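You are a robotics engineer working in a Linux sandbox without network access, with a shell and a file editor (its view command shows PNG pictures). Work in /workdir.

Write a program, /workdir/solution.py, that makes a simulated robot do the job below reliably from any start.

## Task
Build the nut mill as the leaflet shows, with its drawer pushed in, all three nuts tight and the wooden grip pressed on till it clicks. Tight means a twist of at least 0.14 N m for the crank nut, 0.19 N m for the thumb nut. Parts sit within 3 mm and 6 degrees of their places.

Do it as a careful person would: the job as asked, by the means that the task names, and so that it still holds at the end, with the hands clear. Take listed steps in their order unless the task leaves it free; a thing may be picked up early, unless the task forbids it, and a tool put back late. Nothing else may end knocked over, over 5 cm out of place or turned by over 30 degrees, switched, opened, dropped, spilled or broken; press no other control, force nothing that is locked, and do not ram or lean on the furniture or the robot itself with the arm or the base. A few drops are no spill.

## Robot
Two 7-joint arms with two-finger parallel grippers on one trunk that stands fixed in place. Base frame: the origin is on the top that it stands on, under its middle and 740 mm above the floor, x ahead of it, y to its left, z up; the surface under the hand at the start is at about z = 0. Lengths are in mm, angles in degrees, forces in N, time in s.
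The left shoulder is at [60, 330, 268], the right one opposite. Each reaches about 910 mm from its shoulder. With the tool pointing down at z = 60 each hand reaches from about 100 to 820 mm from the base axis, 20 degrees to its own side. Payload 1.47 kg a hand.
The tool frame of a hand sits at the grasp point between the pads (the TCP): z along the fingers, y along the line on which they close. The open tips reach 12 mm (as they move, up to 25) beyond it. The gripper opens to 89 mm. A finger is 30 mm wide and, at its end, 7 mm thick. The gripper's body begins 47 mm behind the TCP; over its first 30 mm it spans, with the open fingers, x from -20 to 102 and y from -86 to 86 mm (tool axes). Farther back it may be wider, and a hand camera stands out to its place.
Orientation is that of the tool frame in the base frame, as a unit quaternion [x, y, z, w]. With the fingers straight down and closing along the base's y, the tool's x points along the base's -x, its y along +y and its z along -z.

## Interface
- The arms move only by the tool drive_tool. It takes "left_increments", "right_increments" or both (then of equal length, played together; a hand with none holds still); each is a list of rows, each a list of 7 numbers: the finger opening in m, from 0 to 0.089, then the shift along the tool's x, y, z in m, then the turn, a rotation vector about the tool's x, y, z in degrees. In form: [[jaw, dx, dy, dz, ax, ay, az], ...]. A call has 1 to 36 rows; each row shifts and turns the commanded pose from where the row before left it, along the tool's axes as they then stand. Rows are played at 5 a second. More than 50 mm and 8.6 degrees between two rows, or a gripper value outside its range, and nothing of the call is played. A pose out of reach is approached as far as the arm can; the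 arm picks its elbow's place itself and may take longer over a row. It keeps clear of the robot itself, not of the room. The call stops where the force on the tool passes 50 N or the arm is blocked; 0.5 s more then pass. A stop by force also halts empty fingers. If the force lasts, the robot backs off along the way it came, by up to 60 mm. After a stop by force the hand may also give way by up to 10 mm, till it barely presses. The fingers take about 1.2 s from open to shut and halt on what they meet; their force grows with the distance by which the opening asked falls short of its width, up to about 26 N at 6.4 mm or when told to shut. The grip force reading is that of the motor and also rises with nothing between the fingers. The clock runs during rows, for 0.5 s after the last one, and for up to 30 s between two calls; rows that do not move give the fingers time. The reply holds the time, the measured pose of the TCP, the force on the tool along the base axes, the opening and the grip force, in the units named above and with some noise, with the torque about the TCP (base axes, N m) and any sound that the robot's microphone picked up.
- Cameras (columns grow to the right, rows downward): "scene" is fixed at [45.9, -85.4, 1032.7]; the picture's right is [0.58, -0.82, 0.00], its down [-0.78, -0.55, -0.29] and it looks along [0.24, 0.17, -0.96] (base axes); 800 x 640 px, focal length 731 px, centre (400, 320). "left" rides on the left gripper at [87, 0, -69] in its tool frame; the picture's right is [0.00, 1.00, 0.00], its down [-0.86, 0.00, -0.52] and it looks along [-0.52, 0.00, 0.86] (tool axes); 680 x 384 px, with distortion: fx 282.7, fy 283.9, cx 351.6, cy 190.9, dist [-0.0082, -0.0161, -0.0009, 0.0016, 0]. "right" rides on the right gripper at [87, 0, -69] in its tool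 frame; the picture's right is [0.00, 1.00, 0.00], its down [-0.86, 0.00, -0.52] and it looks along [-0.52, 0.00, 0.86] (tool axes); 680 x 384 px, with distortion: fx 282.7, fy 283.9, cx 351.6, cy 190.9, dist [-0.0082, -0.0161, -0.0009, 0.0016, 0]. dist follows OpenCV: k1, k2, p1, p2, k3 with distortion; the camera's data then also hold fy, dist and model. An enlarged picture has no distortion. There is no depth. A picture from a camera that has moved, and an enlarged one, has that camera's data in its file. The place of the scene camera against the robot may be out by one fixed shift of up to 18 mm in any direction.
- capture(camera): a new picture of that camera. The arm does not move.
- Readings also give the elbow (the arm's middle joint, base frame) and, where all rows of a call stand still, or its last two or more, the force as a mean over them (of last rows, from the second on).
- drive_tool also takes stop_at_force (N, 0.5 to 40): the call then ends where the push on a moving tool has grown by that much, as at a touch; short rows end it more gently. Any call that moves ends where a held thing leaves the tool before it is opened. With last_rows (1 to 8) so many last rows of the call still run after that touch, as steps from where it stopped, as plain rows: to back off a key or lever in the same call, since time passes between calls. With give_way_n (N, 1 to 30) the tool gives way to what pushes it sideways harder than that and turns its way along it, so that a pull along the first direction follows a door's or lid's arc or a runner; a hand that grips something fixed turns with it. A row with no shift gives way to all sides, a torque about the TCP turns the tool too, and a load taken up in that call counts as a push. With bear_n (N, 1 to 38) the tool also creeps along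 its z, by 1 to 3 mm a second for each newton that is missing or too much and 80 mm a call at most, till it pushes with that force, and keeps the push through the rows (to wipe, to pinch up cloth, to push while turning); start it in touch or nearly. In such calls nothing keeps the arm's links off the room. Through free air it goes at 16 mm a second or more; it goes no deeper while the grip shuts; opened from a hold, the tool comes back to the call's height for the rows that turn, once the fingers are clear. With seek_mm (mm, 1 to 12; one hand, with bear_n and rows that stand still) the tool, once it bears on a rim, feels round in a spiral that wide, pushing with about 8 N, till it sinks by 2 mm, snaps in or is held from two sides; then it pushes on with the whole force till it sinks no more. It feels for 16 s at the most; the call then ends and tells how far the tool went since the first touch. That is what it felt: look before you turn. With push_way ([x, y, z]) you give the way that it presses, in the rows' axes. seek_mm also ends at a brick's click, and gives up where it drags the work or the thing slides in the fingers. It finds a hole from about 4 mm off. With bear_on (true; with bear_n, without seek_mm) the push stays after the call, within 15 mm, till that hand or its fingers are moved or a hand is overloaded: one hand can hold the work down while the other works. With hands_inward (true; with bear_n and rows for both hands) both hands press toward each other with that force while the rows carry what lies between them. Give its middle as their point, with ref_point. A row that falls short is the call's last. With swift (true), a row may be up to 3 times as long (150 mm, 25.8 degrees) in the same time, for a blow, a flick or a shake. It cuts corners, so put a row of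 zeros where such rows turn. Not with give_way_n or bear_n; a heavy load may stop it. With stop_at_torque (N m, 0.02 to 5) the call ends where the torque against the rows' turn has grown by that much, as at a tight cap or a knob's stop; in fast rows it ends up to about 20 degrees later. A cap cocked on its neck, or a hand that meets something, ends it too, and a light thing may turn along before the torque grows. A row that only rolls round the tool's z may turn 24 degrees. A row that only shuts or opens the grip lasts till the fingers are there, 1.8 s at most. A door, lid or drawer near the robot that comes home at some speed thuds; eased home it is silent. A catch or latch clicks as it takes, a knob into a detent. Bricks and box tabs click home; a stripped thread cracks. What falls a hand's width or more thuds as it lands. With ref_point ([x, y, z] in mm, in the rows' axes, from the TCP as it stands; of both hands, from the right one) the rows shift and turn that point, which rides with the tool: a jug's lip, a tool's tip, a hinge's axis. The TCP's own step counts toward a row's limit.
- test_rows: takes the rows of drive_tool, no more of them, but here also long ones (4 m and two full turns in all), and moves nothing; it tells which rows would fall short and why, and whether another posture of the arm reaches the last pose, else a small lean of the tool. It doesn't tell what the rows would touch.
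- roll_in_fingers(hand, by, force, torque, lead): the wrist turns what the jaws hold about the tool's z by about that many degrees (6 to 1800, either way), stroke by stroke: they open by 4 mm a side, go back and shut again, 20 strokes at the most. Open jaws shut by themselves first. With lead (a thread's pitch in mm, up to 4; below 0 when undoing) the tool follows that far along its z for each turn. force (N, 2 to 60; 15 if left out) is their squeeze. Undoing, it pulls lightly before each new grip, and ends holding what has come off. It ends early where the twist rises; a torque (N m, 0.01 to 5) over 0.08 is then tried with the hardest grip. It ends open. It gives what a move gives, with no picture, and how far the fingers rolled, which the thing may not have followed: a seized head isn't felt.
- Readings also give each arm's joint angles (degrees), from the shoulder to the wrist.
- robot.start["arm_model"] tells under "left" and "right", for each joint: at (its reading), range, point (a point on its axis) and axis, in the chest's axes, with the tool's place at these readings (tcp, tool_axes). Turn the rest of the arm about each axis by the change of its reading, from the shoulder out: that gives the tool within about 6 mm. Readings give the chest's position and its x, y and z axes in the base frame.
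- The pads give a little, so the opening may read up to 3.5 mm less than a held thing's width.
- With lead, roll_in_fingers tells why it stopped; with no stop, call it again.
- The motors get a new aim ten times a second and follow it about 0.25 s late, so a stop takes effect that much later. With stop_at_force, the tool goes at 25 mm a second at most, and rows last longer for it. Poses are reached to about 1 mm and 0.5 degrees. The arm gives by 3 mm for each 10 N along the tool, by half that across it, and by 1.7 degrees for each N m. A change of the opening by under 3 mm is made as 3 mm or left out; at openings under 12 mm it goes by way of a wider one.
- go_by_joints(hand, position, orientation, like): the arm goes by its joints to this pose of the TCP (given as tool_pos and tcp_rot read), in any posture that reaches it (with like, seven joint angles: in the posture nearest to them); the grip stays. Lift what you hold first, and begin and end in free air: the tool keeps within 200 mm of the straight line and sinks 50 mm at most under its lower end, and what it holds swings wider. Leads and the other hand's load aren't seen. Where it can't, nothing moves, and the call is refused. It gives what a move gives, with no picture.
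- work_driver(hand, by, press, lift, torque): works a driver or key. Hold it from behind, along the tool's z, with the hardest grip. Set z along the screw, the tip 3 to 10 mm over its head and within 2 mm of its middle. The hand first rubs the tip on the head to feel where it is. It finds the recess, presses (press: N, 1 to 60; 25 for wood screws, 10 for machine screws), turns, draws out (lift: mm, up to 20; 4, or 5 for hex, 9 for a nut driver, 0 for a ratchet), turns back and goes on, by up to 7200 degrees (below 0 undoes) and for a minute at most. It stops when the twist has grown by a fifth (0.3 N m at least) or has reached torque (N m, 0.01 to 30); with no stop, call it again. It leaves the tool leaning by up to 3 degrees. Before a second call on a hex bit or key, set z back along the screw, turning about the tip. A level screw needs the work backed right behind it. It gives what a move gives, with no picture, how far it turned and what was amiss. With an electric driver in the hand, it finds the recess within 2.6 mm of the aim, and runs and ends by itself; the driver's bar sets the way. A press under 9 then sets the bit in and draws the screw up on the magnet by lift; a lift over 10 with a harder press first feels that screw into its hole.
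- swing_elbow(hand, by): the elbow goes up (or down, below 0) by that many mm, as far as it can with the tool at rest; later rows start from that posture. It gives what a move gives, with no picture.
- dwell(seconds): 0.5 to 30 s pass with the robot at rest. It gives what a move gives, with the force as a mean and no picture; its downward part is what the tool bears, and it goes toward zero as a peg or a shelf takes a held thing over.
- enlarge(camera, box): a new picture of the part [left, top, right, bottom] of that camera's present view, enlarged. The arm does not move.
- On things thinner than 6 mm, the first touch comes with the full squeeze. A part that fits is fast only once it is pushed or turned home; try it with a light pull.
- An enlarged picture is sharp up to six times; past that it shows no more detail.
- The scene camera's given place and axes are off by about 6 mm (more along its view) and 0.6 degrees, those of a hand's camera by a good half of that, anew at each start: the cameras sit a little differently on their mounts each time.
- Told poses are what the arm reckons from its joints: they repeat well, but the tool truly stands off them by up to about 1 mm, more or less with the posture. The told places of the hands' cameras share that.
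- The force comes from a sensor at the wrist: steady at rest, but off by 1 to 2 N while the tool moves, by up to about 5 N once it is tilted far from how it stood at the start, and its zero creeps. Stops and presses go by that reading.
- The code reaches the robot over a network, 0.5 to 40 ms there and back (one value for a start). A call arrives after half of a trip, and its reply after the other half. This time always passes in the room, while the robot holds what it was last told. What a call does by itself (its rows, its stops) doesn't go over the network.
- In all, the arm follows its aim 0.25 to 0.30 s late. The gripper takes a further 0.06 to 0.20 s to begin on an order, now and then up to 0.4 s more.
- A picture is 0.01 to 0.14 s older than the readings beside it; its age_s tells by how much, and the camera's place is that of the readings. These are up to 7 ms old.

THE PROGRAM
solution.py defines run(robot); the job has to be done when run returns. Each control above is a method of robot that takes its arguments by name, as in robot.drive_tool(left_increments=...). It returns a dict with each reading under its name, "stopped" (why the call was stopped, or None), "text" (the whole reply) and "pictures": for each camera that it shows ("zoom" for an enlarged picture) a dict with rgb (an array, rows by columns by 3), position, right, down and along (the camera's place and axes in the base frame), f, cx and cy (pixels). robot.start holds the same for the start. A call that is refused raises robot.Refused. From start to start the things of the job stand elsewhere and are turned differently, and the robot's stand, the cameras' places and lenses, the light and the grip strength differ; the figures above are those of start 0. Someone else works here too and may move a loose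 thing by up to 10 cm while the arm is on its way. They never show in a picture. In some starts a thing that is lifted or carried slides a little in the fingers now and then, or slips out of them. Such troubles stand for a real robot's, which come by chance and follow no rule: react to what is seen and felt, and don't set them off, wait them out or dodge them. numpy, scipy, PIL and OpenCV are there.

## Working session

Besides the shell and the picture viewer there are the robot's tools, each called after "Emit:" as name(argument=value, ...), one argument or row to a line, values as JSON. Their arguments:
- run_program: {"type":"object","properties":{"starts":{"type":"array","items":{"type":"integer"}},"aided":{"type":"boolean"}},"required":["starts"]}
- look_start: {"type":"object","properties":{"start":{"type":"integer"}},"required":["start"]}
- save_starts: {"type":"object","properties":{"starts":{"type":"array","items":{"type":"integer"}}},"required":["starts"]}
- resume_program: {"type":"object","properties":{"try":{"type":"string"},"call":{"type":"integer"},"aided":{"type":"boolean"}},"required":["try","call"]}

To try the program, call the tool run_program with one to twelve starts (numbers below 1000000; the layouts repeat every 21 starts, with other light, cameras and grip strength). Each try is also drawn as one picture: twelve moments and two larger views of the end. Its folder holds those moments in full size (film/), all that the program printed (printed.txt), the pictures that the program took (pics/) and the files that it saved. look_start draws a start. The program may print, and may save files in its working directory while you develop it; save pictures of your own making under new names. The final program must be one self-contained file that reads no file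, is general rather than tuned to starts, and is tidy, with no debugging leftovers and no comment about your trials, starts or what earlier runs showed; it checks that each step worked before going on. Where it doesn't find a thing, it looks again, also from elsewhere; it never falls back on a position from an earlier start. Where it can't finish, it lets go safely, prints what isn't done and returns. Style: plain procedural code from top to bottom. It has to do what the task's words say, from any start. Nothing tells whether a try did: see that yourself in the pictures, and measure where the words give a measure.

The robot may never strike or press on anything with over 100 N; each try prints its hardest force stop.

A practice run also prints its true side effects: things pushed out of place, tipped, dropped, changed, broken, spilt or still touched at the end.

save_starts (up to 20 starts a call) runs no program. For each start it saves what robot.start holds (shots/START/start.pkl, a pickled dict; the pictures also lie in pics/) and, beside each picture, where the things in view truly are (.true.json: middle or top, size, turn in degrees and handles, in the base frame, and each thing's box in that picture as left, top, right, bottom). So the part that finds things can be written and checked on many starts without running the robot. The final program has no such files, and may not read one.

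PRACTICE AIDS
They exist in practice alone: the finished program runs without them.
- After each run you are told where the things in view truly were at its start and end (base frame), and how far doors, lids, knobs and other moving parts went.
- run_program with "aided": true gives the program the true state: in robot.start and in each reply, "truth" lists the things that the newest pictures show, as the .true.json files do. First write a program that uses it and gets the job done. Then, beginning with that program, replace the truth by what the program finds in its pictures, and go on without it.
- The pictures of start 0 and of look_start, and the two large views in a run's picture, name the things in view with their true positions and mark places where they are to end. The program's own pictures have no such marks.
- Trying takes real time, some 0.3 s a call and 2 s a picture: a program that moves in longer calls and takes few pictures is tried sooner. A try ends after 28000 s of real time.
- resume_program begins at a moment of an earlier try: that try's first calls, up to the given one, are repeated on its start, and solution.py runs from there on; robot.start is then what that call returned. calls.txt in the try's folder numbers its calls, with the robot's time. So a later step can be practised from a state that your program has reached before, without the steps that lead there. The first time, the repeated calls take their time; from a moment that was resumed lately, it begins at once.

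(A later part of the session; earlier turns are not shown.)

```bash
cd /workdir && grep -v '^ *File\|~~\|\^\^\|no route\|refused' runs/035_start0/log.txt | awk '/STEP thumb nut 1/{f=1} f' | cut -c1-220 | head -150
```

```text
STEP thumb nut 1 505 MB 292
   measure thumb nut 1 [ 357.4 -156.    -0. ] y0.0 t0.0 moved [ 0.4 -0.5 -0. ] 0.0 score ['0.67']
#523 gripped thumb nut 1 t582 [ 357.5 -155.7   28.7] h-15 F [0.2, -0.2, 0.0] op 25.6 cpu86
   held thumb nut 1 [-0.  -0.2  0. ] 0.68
   peek [  0.2  30.1 -11.8]
   aim post [296.5  61.1   0. ] y-11.4 t0.0 moved [-0.3 -0.5  0. ] 0.0 0.65
   slid? thumb nut 1 [-0. -0.  0.] [0. 0. 0.] 0.86 [-0.6 -0.1  0.5] [ 0.2 -0.2 -0. ] 0.85 true [-0.7  0.6 -0.1]
#537 down thumb nut 1 short -2.5 t596 [296.7  60.9 170.3] h-56 F [0.5, -0.6, -1.1] op 25.6 cpu87
   #538 roll_in_fingers: the left forearm leant on something, up to 32 N
   #538 roll_in_fingers: stopped: the arm was blocked; the commanded pose is now the measured one
#538 rolled t603 [296.4  60.9 169.8] h112 F [-0.6, -0.1, 0.5] op 25.6 cpu87
   seated thumb nut 1 [-0.4 -0.1  6.4] tilt 0.0 0.54 1.00
   #540 roll_in_fingers: the left forearm leant on something, up to 28 N
#540 rolled t654 [296.   60.2 166.7] h112 F [0.3, -0.1, 0.0] op 38.4 cpu87
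   seated thumb nut 1 [-0.4 -0.2  4. ] tilt 0.0 0.61 1.00
   #542 drive_tool: the left forearm leant on something, up to 51 N
   #542 drive_tool: stopped in row 2 (left hand): the arm was blocked (forearm on something outside); the commanded pose is now the measured one
   #543 drive_tool: the left forearm leant on something, up to 58 N
   #543 drive_tool: stopped in row 2 (left hand): the arm was blocked (forearm on something outside); the commanded pose is now the measured one
   #544 drive_tool: the left forearm leant on something, up to 48 N
   #544 drive_tool: stopped in row 2 (left hand): the arm was blocked (forearm on something outside); the commanded pose is now the measured one
   #545 drive_tool: the left forearm leant on something, up to 42 N
   #545 drive_tool: stopped in row 2 (left hand): the arm was blocked (forearm on something outside); the commanded pose is now the measured one
   #546 drive_tool: the left forearm leant on something, up to 54 N
   #546 drive_tool: stopped in row 2 (left hand): the arm was blocked (forearm on something outside); the commanded pose is now the measured one
   #547 roll_in_fingers: the left forearm leant on something, up to 57 N
   #547 roll_in_fingers: stopped: the arm was blocked (forearm on something outside); the commanded pose is now the measured one
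#547 rolled t676 [295.8  62.  166.1] h112 F [0.4, 0.2, 0.8] op 25.2 cpu88
   seated thumb nut 1 [-0.4 -0.2  3.2] tilt 0.0 0.58 1.00
   #549 drive_tool: the left forearm leant on something, up to 44 N
   #549 drive_tool: stopped in row 2 (left hand): the arm was blocked (forearm on something outside); the commanded pose is now the measured one
   #550 drive_tool: the left forearm leant on something, up to 43 N
   #550 drive_tool: stopped in row 2 (left hand): the arm was blocked (forearm on something outside); the commanded pose is now the measured one
   #551 drive_tool: the left forearm leant on something, up to 39 N
   #551 drive_tool: stopped in row 2 (left hand): the arm was blocked (forearm on something outside); the commanded pose is now the measured one
   #552 drive_tool: the left forearm leant on something, up to 36 N
   #552 drive_tool: stopped in row 2 (left hand): the arm was blocked (forearm on something outside); the commanded pose is now the measured one
   #553 drive_tool: the left forearm leant on something, up to 48 N
   #553 drive_tool: stopped in row 2 (left hand): the arm was blocked (forearm on something outside); the commanded pose is now the measured one
   #554 roll_in_fingers: the left forearm leant on something, up to 14 N
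   #554 roll_in_fingers: stopped: the arm was blocked; the commanded pose is now the measured one
#554 rolled t732 [296.4  60.5 161.4] h111 F [0.2, -0.2, -0.2] op 38.4 cpu88
   seated thumb nut 1 [-0.  -0.   0.8] tilt 0.0 0.64 1.00
   #556 drive_tool: the left forearm leant on something, up to 42 N
   #556 drive_tool: stopped in row 2 (left hand): the arm was blocked (forearm on something outside); the commanded pose is now the measured one
   #557 drive_tool: the left forearm leant on something, up to 50 N
   #557 drive_tool: stopped in row 2 (left hand): the arm was blocked (forearm on something outside); the commanded pose is now the measured one
   #558 drive_tool: the left forearm leant on something, up to 81 N
   #558 drive_tool: stopped in row 2 (left hand): the arm was blocked (forearm on something outside); the commanded pose is now the measured one
   #559 drive_tool: the left forearm leant on something, up to 55 N
   #559 drive_tool: stopped in row 2 (left hand): the arm was blocked (forearm on something outside); the commanded pose is now the measured one
   #560 drive_tool: the left forearm leant on something, up to 43 N
   #560 drive_tool: stopped in row 2 (left hand): the arm was blocked (forearm on something outside); the commanded pose is now the measured one
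   #561 roll_in_fingers: the left forearm leant on something, up to 8 N
   #561 roll_in_fingers: stopped: the twist at the wrist rose to the torque asked for
#561 rolled t782 [296.4  61.  159.4] h-76 F [0.1, -0.2, -0.1] op 38.4 cpu88
   seated thumb nut 1 [ 0.3  0.1 -0.4] tilt 0.0 0.64 1.00
CHECKPOINT step8 call 564
STEP thumb nut 2 564 MB 292
   measure thumb nut 2 [298.8 187.2  -0. ] y-0.0 t0.0 moved [-0.4  0.5 -0. ] 0.0 score ['0.59']
#576 gripped thumb nut 2 t804 [298.9 187.4  28.8] h-120 F [0.2, -0.2, -0.1] op 26.0 cpu89
   held thumb nut 2 [ 0.3 -0.   0.1] 0.55
   peek [ -0.1 -30.5 -11.3]
   aim post [410.5  39.2  -0. ] y-11.4 t0.0 moved [0.3 1.  0. ] 0.0 0.93
   slid? thumb nut 2 [-0.   0.  -0.1] [ 0. -0.  0.] 0.75 [-2.8  0.1  2.1] [ 0.1 -3.   0. ] 0.65 true [-0.9  0.3 -0.3]
#591 down thumb nut 2 short -2.0 t819 [410.4  39.  170.7] h4 F [0.7, -0.9, -0.2] op 26.0 cpu90
#592 rolled t861 [410.1  39.  167.2] h-176 F [0.2, -0.2, -0.1] op 39.2 cpu90
   seated thumb nut 2 [ 0.  -0.4  4.1] tilt 0.0 0.62 1.00
#594 rolled t911 [410.4  39.3 165.2] h-176 F [0.0, -0.2, -0.2] op 39.2 cpu91
   seated thumb nut 2 [ 0.  -0.4  2. ] tilt 0.0 0.60 1.00
#597 rolled t963 [410.   39.2 162.5] h-177 F [0.0, -0.5, 0.0] op 39.2 cpu91
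   seated thumb nut 2 [ 0.  -0.3 -0.8] tilt 0.0 0.73 1.00
   #601 roll_in_fingers: stopped: the twist at the wrist rose to the torque asked for
#601 rolled t987 [410.8  38.9 162.1] h-29 F [0.0, -0.3, -0.2] op 39.6 cpu91
   seated thumb nut 2 [ 0.   0.  -0.4] tilt 0.0 0.62 1.00
CHECKPOINT step9 call 604
STEP bush 604 MB 292
   measure bush [ 268.4 -289.2    0. ] y0.0 t0.0 moved [ 0.7  1.7 -0. ] 0.0 score ['0.73']
#612 gripped bush t999 [ 268.5 -289.2   26.8] h60 F [-0.3, -0.3, 0.2] op 23.2 cpu92
   held bush [-0.7  0.  -0.2] 0.59
   peek [  0.3  -0.3 -11.9]
   aim tip [353.8  50.8  57. ] y-101.4 t0.0 moved [0.1 0.2 0. ] -0.0 0.68
   slid? bush [-0. -0. -0.] [ 0.  0. -0.] 0.72 [-8.8 -0.3  7.8] [-0.5 -5.3  0. ] 0.59 true [-1.3 -0.2  0.5]
#627 down bush short -0.0 t1016 [354.9  50.7 160.5] h-12 F [-0.2, -0.1, 0.7] op 23.2 cpu92
   seated bush [-0.   0.1  0.5] tilt 0.0 0.60 1.00
CHECKPOINT step10 call 630
STEP collar 630 MB 292
   measure collar [504.9   3.1   0. ] y0.0 t0.0 moved [ 0.3 -0.3  0. ] 0.0 score ['0.69']
#644 gripped collar t1035 [504.7   3.1  27.7] h-150 F [0.0, -0.2, 0.1] op 28.1 cpu93
   held collar [ 0.2 -0.1  0.1] 0.82
   peek [ -0.7  29.5 -12.3]
   aim tip [353.6  50.6  57. ] y-101.4 t0.0 moved [-0.3 -0.2 -0. ] -0.0 0.62
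   slid? collar [0. 0. 0.] [-0.  0.  0.] 0.78 [-0.8 -0.   0.8] [-0.2 -1.2  0. ] 0.76 true [-0.   0.2 -0.4]
#659 down collar short -0.2 t1052 [353.9  50.3 171.5] h-41 F [-0.5, 0.1, 2.8] op 28.1 cpu94
   seated collar [-0.1 -0.  -0.5] tilt 0.0 0.64 1.00
CHECKPOINT step11 call 662
STEP crank 662 MB 292
   measure crank [ 169.2 -187.1    0.2] y95.2 t0.2 moved [ 0.4 -0.4 -0. ] 0.0 score ['0.78']
#679 gripped crank t1076 [ 166.3 -159.    28.3] h-85 F [0.3, 0.0, 0.0] op 20.0 cpu95
   held crank [-0.1 -0.1 -0. ] 0.67
   peek [  0.4  29.8 -11.4]
   aim tip [353.4  51.1  57. ] y-101.4 t0.0 moved [-0.2  0.6 -0. ] -0.0 0.71
   slid? crank [0.1 0.  0.1] [ 0. -0.  0.] 0.40 [-1.4 -0.1  4.4] [-0.5  3.4 -0.1] 0.57 true [-1.   0.3  3.5]
   slid? crank [-0.1 -0.  -0. ] [0. 0. 0.] 0.71 [ 0.3  0.  -0.5] [ 0.7  0.7 -0. ] 0.75 true [ 0.3  0.5 -0.7]
#702 set down crank short -0.5 t1100 [ 291.4 -106.2   31.4] h-60 F [0.0, -0.2, -1.5] op 20.0 cpu96
   measure crank [ 304.7 -129.2    0.1] y119.8 t0.2 moved [ 1.  -1.7  0.1] -0.2 score ['0.80']
#716 gripped crank t1115 [ 290.7 -105.1   27.3] h-60 F [0.1, -0.5, 0.3] op 20.0 cpu96
   held crank [ 0.1 -0.1  0. ] 0.48
   #720 go_by_joints: heard: thud
   #720 go_by_joints: stopped (left hand): the held thing left the tool; the commanded pose is now the measured one
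MISHAP the left hand was stopped (left hand): the held thing left the tool; the commanded pose is now the measured one
CHECKPOINT mishap720 call 720
STEP make_safe 720 MB 292
MISHAP the crank is not in the fingers
CHECKPOINT mishap720 call 720
STEP survey 720 MB 292
   still there body 0.34 0.45720009889192276
   still there board 0.48 0.4559758056852637
   still there crank nut 0.42 0.399475026089535
   still there grip 0.44 1.3039099812184602
   found crank [ 311.9 -124.1    0.1] y125.6 t0.3 0.47
STEP crank 789 MB 292
   measure crank [ 312.8 -124.     0.2] y125.4 t0.5 moved [0.9 0.  0. ] -0.1 score ['0.83']
#798 gripped crank t1174 [ 296.5 -101.3   26.6] h-55 F [-0.2, -0.3, 0.2] op 20.0 cpu106
   held crank [ 0.1 -0.1  0. ] 0.68
   peek [  0.5   0.1 -45.1]
   aim tip [353.4  50.7  57. ] y-105.9 t0.0 moved [ 0.4 -0.1 -0. ] -4.8 0.53
   slid? crank [ 0. -0. -0.] [-0.  -0.   0.1] 0.65 [-0. -0.  0.] [ 0.  -0.1  0.1] 0.66 true [-0.6 -0.2 -0.4]
#812 down crank short 0.9 t1189 [346.3  23.5 186.9] h74 F [-0.5, -0.1, 0.1] op 20.0 cpu107
   seated crank [ 0.  -0.1 -2.8] tilt 2.3 0.43 1.00
CHECKPOINT step12 call 815
STEP crank nut 815 MB 292
   measure crank nut [364.9 175.3  -0. ] y-60.0 t0.0 moved [ 0.3  0.3 -0. ] 0.0 score ['0.66']
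#822 gripped crank nut t1200 [364.8 175.7  28.8] h60 F [-0.2, -0.2, 0.1] op 21.6 cpu107
   held crank nut [ 0.1 -0.1  0. ] 0.59
   peek [  0.1 -29.5 -12.2]
   aim tip [352.3  48.7  57. ] y-105.9 t0.0 moved [-1.1 -2.   0. ] -0.0 0.65
   slid? crank nut [-0. -0.  0.] [-0.  0. -0.] 0.58 [-7.3  0.   6. ] [-0.2 -5.6  0. ] 0.42 true [-0.4 -0.2  0.1]
#832 down crank nut short -0.8 t1209 [352.7  48.5 205. ] h-32 F [-0.3, 2.2, 2.1] op 21.6 cpu108
#844 fork short 0.8 t1228 [331.3 -28.9 190.9] h75 F [-0.7, -0.4, -1.9] op 25.6 cpu111
#846 rolled t1278 [352.5  48.9 201.9] h-31 F [-0.3, -0.2, -0.2] op 32.8 cpu111
   seated crank nut [-0.  -0.1  3.9] tilt 0.0 0.52 1.00
#853 rolled t1333 [353.8  50.  199.3] h-32 F [-0.2, 0.0, -0.2] op 33.2 cpu111
   seated crank nut [0.2 0.4 1.6] tilt 0.0 0.56 1.00
#860 rolled t1388 [352.7  49.3 197.6] h-32 F [-0.3, 0.0, 0.1] op 34.0 cpu111
   seated crank nut [ 0.3  0.4 -0.2] tilt 0.0 0.58 1.00
   #867 roll_in_fingers: stopped: the twist at the wrist rose to the torque asked for
#867 rolled t1407 [353.6  48.6 197.9] h-32 F [-0.2, -0.2, 0.0] op 32.8 cpu111
   seated crank nut [ 0.1  0.1 -1.4] tilt 0.0 0.44 1.00
   crank [352.2  47.9 156.6] y-107.8 t0.3 0.62
```

```bash
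cd /workdir && grep -v '^ *File\|~~\|\^\^\|no route\|refused' runs/035_start0/log.txt | awk '/STEP grip/{f=1} f' | cut -c1-220 | head -70; cat runs/037_start10/log.txt | cut -c1-330
```

```text
STEP grip 879 MB 292
   measure grip [ 150.1 -310.2    9.4] y7.6 t82.0 moved [ 0.5 -0.  -0. ] -0.4 score ['0.50']
#909 gripped grip t1484 [ 177.2 -306.    33.4] h8 F [-0.2, 0.2, -0.1] op 26.0 cpu136
   held grip [ 0.1 -0.1  0. ] 0.82
   slid? grip [-0. -0.  0.] [-0. -0. -0.] 0.66 [12.5  0.3 -6.3] [ 0.1 12.   0.1] 0.44 true [ 0.1  0.1 -0.1]
#921 set down grip short -0.2 t1501 [ 190.2 -190.5   30.2] h-90 F [0.1, -0.2, 1.3] op 26.0 cpu139
   measure grip [ 191.1 -209.2   -0. ] y-90.0 t0.0 moved [ 1.1  0.8 -0. ] 0.0 score ['0.53']
#943 gripped grip t1585 [ 191.5 -208.4   47.5] h45 F [-0.1, -0.6, -0.7] op 26.0 cpu190
   held grip [ 0.2 -0.1  0. ] 0.41
   slid? grip [ 0.4 -0.1  0.3] [-0.  -0.1  0. ] 0.65 [ 0.1 -0.2  0.9] [ 0.9 -0.4 -0.2] 0.87 true [-1.7 -0.3  1.1]
#952 set down grip short 0.8 t1594 [ 250.9 -149.7   48.4] h15 F [-1.0, -0.7, 0.0] op 25.6 cpu191
   measure grip [ 247.9 -150.5   -0. ] y-120.0 t0.0 moved [-2.1 -0.5 -0. ] 0.0 score ['0.51']
#973 gripped grip t1621 [ 248.  -150.6   43.9] h-75 F [-0.4, 0.2, 0.1] op 25.6 cpu191
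   held grip [0.1 0.  0. ] 0.41
   peek [ -0.3  -0.5 -12.4]
   measure crank [351.6  49.2 156.9] y-107.6 t1.2 moved [-0.6  1.4  0.2] 0.2 score ['0.69']
   slid? grip [-0. -0. -0.] [ 0. -0. -0.] 0.81 [-0.3 -0.   0.3] [ 0.1 -0.1  0. ] 0.80 true [-0.9 -0.2  0.5]
#987 down grip short 15.8 t1633 [328.4 -23.4 229.7] h-32 F [-0.4, 0.3, 2.6] op 25.6 cpu192
   slid? grip [-0.1 -0.  -0.2] [ 0.   0.1 -0. ] 0.53 [ 0.  -0.  -0.1] [-0.1  2.7 -0. ] 0.78 true [-0.8  0.5 -0.2]
   slid? grip [ 0. -0.  0.] [-0.  0.  0.] 0.81 [-0.   0.   0.1] [-0.1  0.1 -0. ] 0.80 true [-0.6  0.2 -0.5]
#997 set down grip short -0.5 t1642 [ 331.1 -146.5   43.4] h-45 F [-0.2, 0.0, 0.7] op 25.6 cpu192
   measure grip [ 330.9 -145.4   -0. ] y-90.0 t0.0 moved [ 0.9 -0.4 -0. ] 0.0 score ['0.57']
#1014 gripped grip t1660 [ 331.  -145.8   44.2] h-60 F [-0.1, 0.3, 0.4] op 25.6 cpu193
   held grip [-0.1 -0.  -0. ] 0.42
   peek [ -0.1  -0.2 -12.6]
   measure crank [351.8  49.4 157.2] y-107.1 t2.1 moved [0.2 0.2 0.3] 0.5 score ['0.69']
   slid? grip [-0.3  0.2 -0.3] [0.1 0.1 0. ] 0.52 [-0.8 -0.2 -0.4] [ 1.8 -0.9  0. ] 0.86 true [-2.7  0.2  0.1]
   slid? grip [ 0.  0. -0.] [ 0. -0. -0.] 0.84 [-0.1 -0.   0.1] [ 0.1 -0.1 -0. ] 0.84 true [-1.6 -0.4 -0.3]
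#1030 set down grip short -0.3 t1674 [ 295.5 -139.8   43.4] h-30 F [-0.3, 0.3, 0.7] op 25.6 cpu194
   measure grip [ 294.1 -139.9   -0. ] y-60.0 t0.0 moved [-0.9  0.1 -0. ] 0.0 score ['0.51']
#1047 gripped grip t1692 [ 293.7 -139.5   44.5] h-60 F [-0.3, 0.3, 0.2] op 25.6 cpu194
   held grip [-0.  -0.1 -0. ] 0.48
   peek [  0.3  -0.3 -12.4]
   measure crank [351.7  49.8 157.3] y-106.9 t2.3 moved [-0.1  0.3  0.1] 0.2 score ['0.72']
   slid? grip [ 0.   0.1 -0. ] [-0. -0. -0.] 0.82 [-0.   0.1 -0. ] [-0.1 -0.1  0. ] 0.81 true [-1.3 -0.3 -0.2]
#1061 down grip short 15.0 t1704 [329.5 -23.6 229.7] h-32 F [-0.3, 0.8, 2.5] op 25.6 cpu195
   slid? grip [-0.2  0.  -0.2] [-0.   0.1  0. ] 0.49 [ 0.2  0.1 -0.1] [-0.2  3.5  0. ] 0.82 true [-0.7 -0.3 -0.4]
   slid? grip [ 0.1 -0.   0. ] [ 0. -0. -0.] 0.82 [-0.1 -0.1  0.1] [0.1 0.2 0. ] 0.83 true [-1.6 -0.  -0.2]
#1075 set down grip short -0.7 t1716 [ 330.6 -145.5   43.9] h-60 F [-0.1, 0.2, 0.5] op 25.6 cpu196
   measure grip [ 330.3 -144.8   -0. ] y-60.0 t0.0 moved [ 0.3  0.2 -0. ] 0.0 score ['0.57']
#1092 gripped grip t1733 [ 330.1 -144.9   43.7] h-60 F [-0.3, 0.4, 0.1] op 25.6 cpu196
   held grip [ 0.1 -0.2  0. ] 0.47
   peek [ -0.1  -0.5 -12.1]
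   measure crank [351.2  49.5 157.1] y-105.4 t2.3 moved [-0.5 -0.3 -0.2] 1.5 score ['0.68']
   slid? grip [ 0.  0. -0.] [-0. -0. -0.] 0.83 [ 0.   0.1 -0. ] [-0.4 -0.   0. ] 0.82 true [-1.2  0.8 -0.2]
#1106 down grip short -1.5 t1746 [330.9 -23.5 212.3] h-31 F [-0.5, -0.5, 2.1] op 25.6 cpu197
   seated grip [-1.  -1.8 -1.6] tilt 0.0 0.35 1.00
CHECKPOINT step14 call 1109
STEP press_grip 1109 MB 292
#1113 pressed 6.7 t1754 [331.6 -26.  225.7] h-60 F [-0.8, -0.3, 11.0] op 0.0 cpu197
#1117 pressed 7.2 t1759 [332.2 -26.  226.2] h-60 F [-0.9, 0.4, 9.7] op 0.0 cpu197
MISHAP the grip does not click
CHECKPOINT mishap1118 call 1118
STEP make_safe 1118 MB 292
STEP survey 1119 MB 292
   still there body 0.32 0.10512673296135716
   still there board 0.51 0.5531298830545294
STEP press_grip 1188 MB 292
#1193 pressed 6.7 t1811 [331.5 -26.2 225.8] h-60 F [-0.6, 0.2, 10.2] op 0.0 cpu202
#1197 pressed 6.4 t1816 [331.8 -25.1 225.4] h-60 F [-0.7, 0.3, 11.1] op 0.0 cpu202
MISHAP the grip does not click
CHECKPOINT mishap1198 call 1198
STEP make_safe 1198 MB 292
STEP survey 1199 MB 292
   still there body 0.36 0.30854745274354967
   still there board 0.59 0.15321790589558326
STEP press_grip 1268 MB 292
#1273 pressed 6.5 t1869 [333.  -24.9 225.5] h-60 F [-0.9, 0.4, 10.2] op 0.0 cpu208
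#1277 pressed 6.5 t1874 [333.  -24.9 225.5] h-60 F [-0.7, 0.5, 9.7] op 0.0 cpu208
MISHAP the grip does not click
at 7.7 [-14.8  10.1   0.2 142.3   0.   27.8   0.5] [452.7 431.9  32.9] y15.1 t179.8 60.2 
rif {'by': 60} 14.1 [-21.9   9.8   7.1 142.7  -2.5  27.4 -57.8] [452.6 431.4  33.7] y-45.1 t179.8 71.0 ['fingers rolled: 60.0', 'strokes: 1']
rif {'by': 120} 30.9 [-20.8   9.9   5.9 142.4  -2.   27.7 -58.1] [452.9 432.6  33.7] y-45.0 t179.9 71.7 ['fingers rolled: 120.0', 'strokes: 3']
rif {'by': 120} 48.3 [-19.6   9.9   4.9 142.5  -1.9  27.3 -58.4] [453.4 432.1  33.8] y-45.3 t179.7 70.4 ['fingers rolled: 120.0', 'strokes: 3']
rif {'by': 200} 67.4 [-20.8  10.1   6.  142.1  -2.7  27.8 -77.8] [454.1 433.   33.7] y-65.2 t179.7 71.0 ['fingers rolled: 200.0', 'strokes: 3']
rif {'by': 360} 96.5 [-19.1  10.2   4.3 142.4  -3.2  27.  -77.1] [455.  433.9  33.3] y-65.1 t179.1 71.0 ['fingers rolled: 360.0', 'strokes: 3']
at 105.3 [  3.9  -9.6   0.2 142.2   0.2  47.2   4. ] [443.3 302.5 144.2] y0.1 t179.7 30.4 
rif {'by': 120, 'lead': 1.25, 'torque': 0.12} 115.3 [  13.8   -9.6   -9.9  142.    -1.7   47.5 -114.8] [443.1 303.2 144.2] y-120.0 t179.6 14.4 ['fingers rolled: 120.0', 'strokes: 2']
at 120.7 [ -2.   -9.6   6.1 142.3   0.8  47.2  63.5] [443.1 303.1 143.8] y60.0 t179.6 29.4 
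rif {'by': 120, 'lead': 1.25, 'torque': 0.3} 128.9 [  8.2  -9.4  -3.9 142.   -1.1  47.4 -55.1] [443.5 302.  143.7] y-60.3 t179.7 14.4 ['fingers rolled: 120.0', 'strokes: 2']
at 132.9 [ -2.2  -9.7   6.2 142.    1.6  47.4  63.3] [444.3 302.5 146.1] y60.5 t179.7 30.4 
rif {'by': 30, 'lead': 1.25, 'torque': 0.12} 139.1 [  0.4  -9.8   3.6 142.1   1.   47.7  33.5] [442.5 303.  145.6] y30.3 t179.8 14.4 ['fingers rolled: 30.0', 'strokes: 1']
```

```bash
cd /workdir && ls runs/035_start0 runs/035_start0/film runs/025* | head -60; tail -30 runs/035_start0/printed.txt | cut -c1-300; grep -n -i "snap" -B6 -A6 runs/02[56]*/log.txt | cut -c1-250 | head -60
```

```text
runs/025_start10:
calls.txt
film
film.png
log.txt
pics
printed.txt
solution.py
state
views

runs/035_start0:
calls.txt
film
film.png
log.txt
pics
printed.txt
solution.py
state
views

runs/035_start0/film:
00_0s.png
01_53s.png
02_125s.png
03_176s.png
04_244s.png
05_375s.png
06_517s.png
07_963s.png
08_1127s.png
09_1388s.png
10_1733s.png
11_1990s.png
At 215 s: the ring is not where it was.
At 220 s: the left hand was stopped (left hand): the arm was blocked; the commanded pose is now the measured one.
At 1119 s: the left hand was stopped (left hand): the held thing left the tool; the commanded pose is now the measured one.
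At 1119 s: the crank is not in the fingers.
At 1760 s: the grip does not click.
At 1817 s: the grip does not click.
At 1875 s: the grip does not click.
At 1926 s: the grip does not click.
At 1983 s: the grip does not click.
Not done: pressing the grip on, turning the crank to its place
runs/026_start10/log.txt-12-29 [460.6 170.1 195.1] [0.8, 2.8, 1.0] [0.14, -0.12, 0.0] 25.6
runs/026_start10/log.txt-13-30 [460.9 169.9 194.3] [0.4, 2.9, 4.9] [0.16, -0.18, -0.04] 25.6
runs/026_start10/log.txt-14-31 [460.9 169.4 194. ] [0.7, 3.0, 7.7] [0.12, -0.23, -0.05] 25.6
runs/026_start10/log.txt-15-32 [460.9 169.3 193.6] [1.4, 1.9, 11.4] [0.05, -0.26, -0.1] 25.6
runs/026_start10/log.txt-16-33 [461.5 169.1 191.8] [1.2, 0.5, 14.0] [0.03, -0.31, -0.09] 25.6
runs/026_start10/log.txt-17-34 [460.6 169.1 189.3] [1.9, -0.6, 13.9] [0.04, -0.34, -0.07] 25.6
runs/026_start10/log.txt:18:   #580 drive_tool: heard: snap
runs/026_start10/log.txt-19-35 [460.5 169.2 188.2] [3.0, -2.2, 13.0] [0.02, -0.33, -0.19] 25.6
runs/026_start10/log.txt-20-time: 1090.5
runs/026_start10/log.txt-21-left_tool_pos: [460.5, 169.2, 188.2]
runs/026_start10/log.txt-22-left_tcp_rot: [0.75, 0.017, 0.662, -0.006]
runs/026_start10/log.txt-23-left_wrist_force: [3.0, -2.2, 13.0]
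runs/026_start10/log.txt-24-left_wrist_torque: [0.02, -0.33, -0.19]
--
runs/026_start10/log.txt-34-right_grip_force: 0.1
runs/026_start10/log.txt-35-right_joint angles: [-11.4, -38.9, 20.7, 140.1, 13.2, 76.8, 2.0]
runs/026_start10/log.txt-36-right_elbow: [-79.0, -283.0, 526.9]
runs/026_start10/log.txt-37-left joints allow a turn about the tool's z of: [330.0, -10.0]
runs/026_start10/log.txt-38-chest position: [0.2, 0.1, 268.0]
runs/026_start10/log.txt-39-chest axes: [[1.0, 0.0, 0.0002], [0.0, 1.0, 0.0001], [-0.0002, -0.0001, 1.0]]
runs/026_start10/log.txt:40:heard: snap
runs/026_start10/log.txt-41-['stopped', 'text', 'time', 'left_tool_pos', 'left_tcp_rot', 'left_wrist_force', 'left_wrist_torque', 'left_opening', 'left_grip_force', 'left_joint angles', 'left_elbow', 'right_tool_pos', 'right_tcp_rot', 'right_wrist_fo
runs/026_start10/log.txt-42-CHECKPOINT pressed call 581
```

View /workdir/runs/035_start0/film.png

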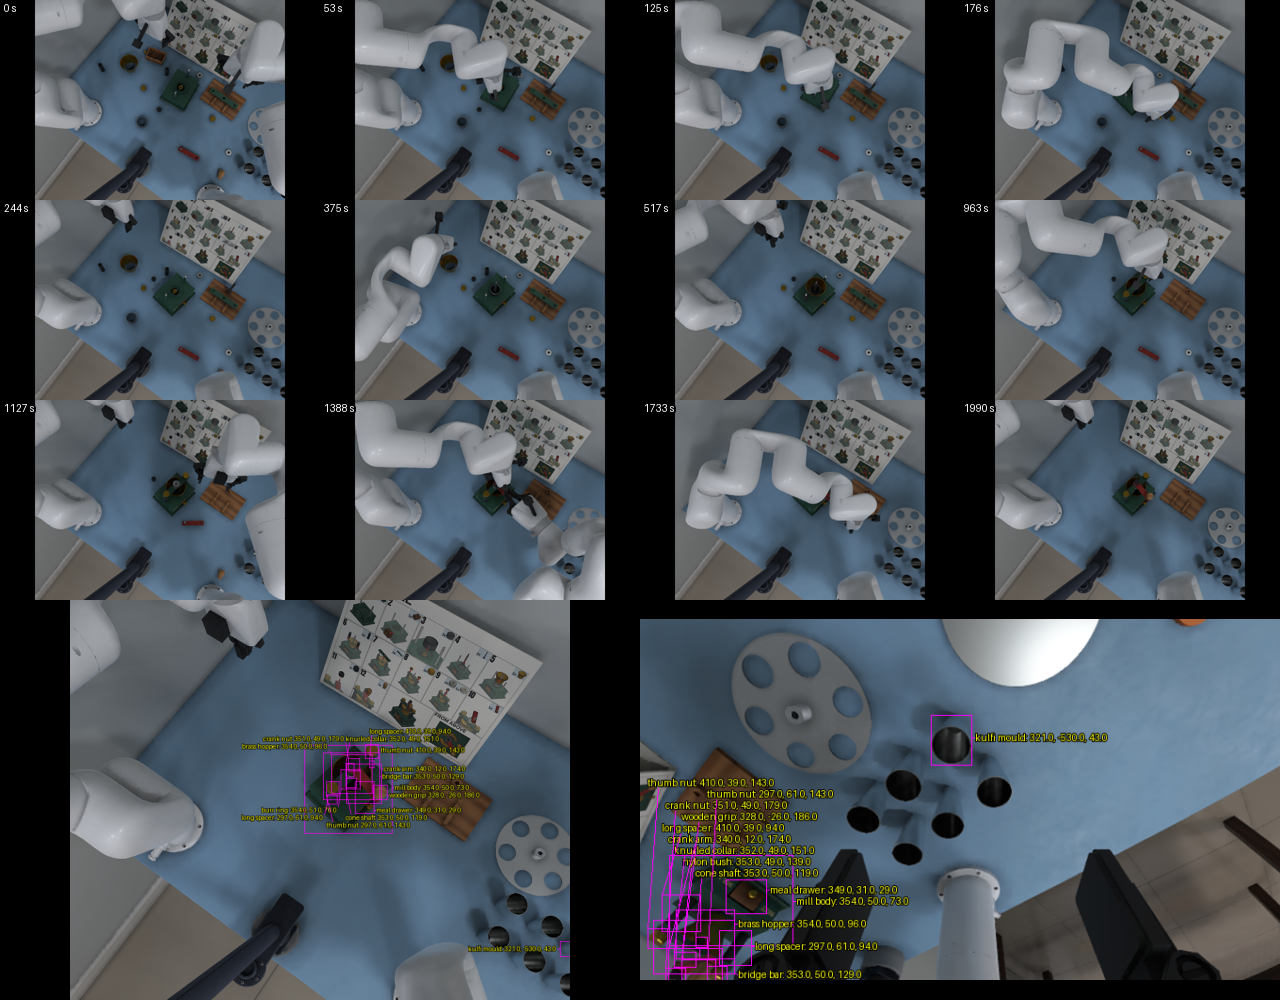

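```bash
cd /workdir && head -12 runs/026_start10/log.txt | cut -c1-200; ls runs/035_start0/views | tail -70 | head -40; cat dev/vw.py
```

```text
18 [460.4 170.  204.9] [0.9, 0.7, -1.0] [0.05, -0.09, -0.1] 25.6
19 [460.4 170.  203.9] [1.1, 0.7, -0.9] [0.06, -0.09, -0.08] 25.6
20 [460.4 170.  203.9] [1.2, 0.6, -1.1] [0.05, -0.12, -0.09] 25.6
21 [460.4 170.  201.2] [1.3, 0.9, -0.9] [0.05, -0.09, -0.14] 25.6
22 [460.4 170.  201.3] [1.0, 0.6, -0.9] [0.06, -0.1, -0.09] 25.6
23 [460.4 170.2 200.4] [1.4, 0.6, -0.9] [0.05, -0.09, -0.09] 25.6
24 [460.4 170.3 199.4] [1.2, 0.6, -1.0] [0.06, -0.11, -0.1] 25.6
25 [460.5 170.7 198. ] [1.2, 0.2, -0.8] [0.05, -0.11, -0.11] 25.6
26 [460.4 170.5 196.8] [1.1, 0.1, -1.3] [0.06, -0.14, -0.06] 25.6
27 [459.8 170.3 195.9] [1.2, 1.5, -0.7] [0.07, -0.09, -0.08] 25.6
28 [461.  170.2 195.5] [0.2, 2.6, -0.1] [0.12, -0.08, 0.01] 25.6
29 [460.6 170.1 195.1] [0.8, 2.8, 1.0] [0.14, -0.12, 0.0] 25.6
0868.pkl
0879.pkl
0897.pkl
0910.pkl
0919.pkl
0940.pkl
0944.pkl
0950.pkl
0962.pkl
0974.pkl
0979.pkl
0986.pkl
0990.pkl
0995.pkl
1002.pkl
1015.pkl
1020.pkl
1023.pkl
1028.pkl
1035.pkl
1048.pkl
1053.pkl
1060.pkl
1068.pkl
1073.pkl
1080.pkl
1093.pkl
1098.pkl
1105.pkl
1109.pkl
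1129w.pkl
1135w.pkl
1141w.pkl
1147w.pkl
1153w.pkl
1159w.pkl
1167w.pkl
1174w.pkl
1180w.pkl
1187w.pkl
"""vw.py run cols width id[:names]... : montage of saved views with overlays (run = 029 or 029_start1)"""
exec(open('/workdir/dev/rig.py').read())
sys.path.insert(0,'/workdir/dev'); from mont import mont
def load(run,i):
    fs=sorted(glob.glob(sorted(glob.glob('/workdir/runs/%s*'%run))[0]+'/views/*.pkl')); f=[f for f in fs if int(os.path.basename(f)[:4])>=int(i)][0]
    d=load_view(f); d['work']=dict(things=d['things'],readings=d['readings']); return d
if __name__=='__main__':
    ims=[]
    for a in sys.argv[4:]:
        i,*names=a.split(':'); d=load(sys.argv[1],i); w=d['work']
        names=list(w['things']) if names==['all'] else [n.replace('_',' ') for n in names]
        im=draw(d['view'],[(shape_of(n),pose_of(w,n)) for n in names if n in w['things'] and len(shape_of(n)['edges'])]); cv2.putText(im,str(d['view']['id']),(5,25),0,.9,(0,255,255),2); ims.append(im)
    mont(ims,'/workdir/dev/m.png',int(sys.argv[2]),int(sys.argv[3]),1)
```

```bash
cd /workdir && python dev/vw.py 035_start0 2 640 1098:crank 1105:grip 1109:grip 868:crank
```

```text
(no output)
```

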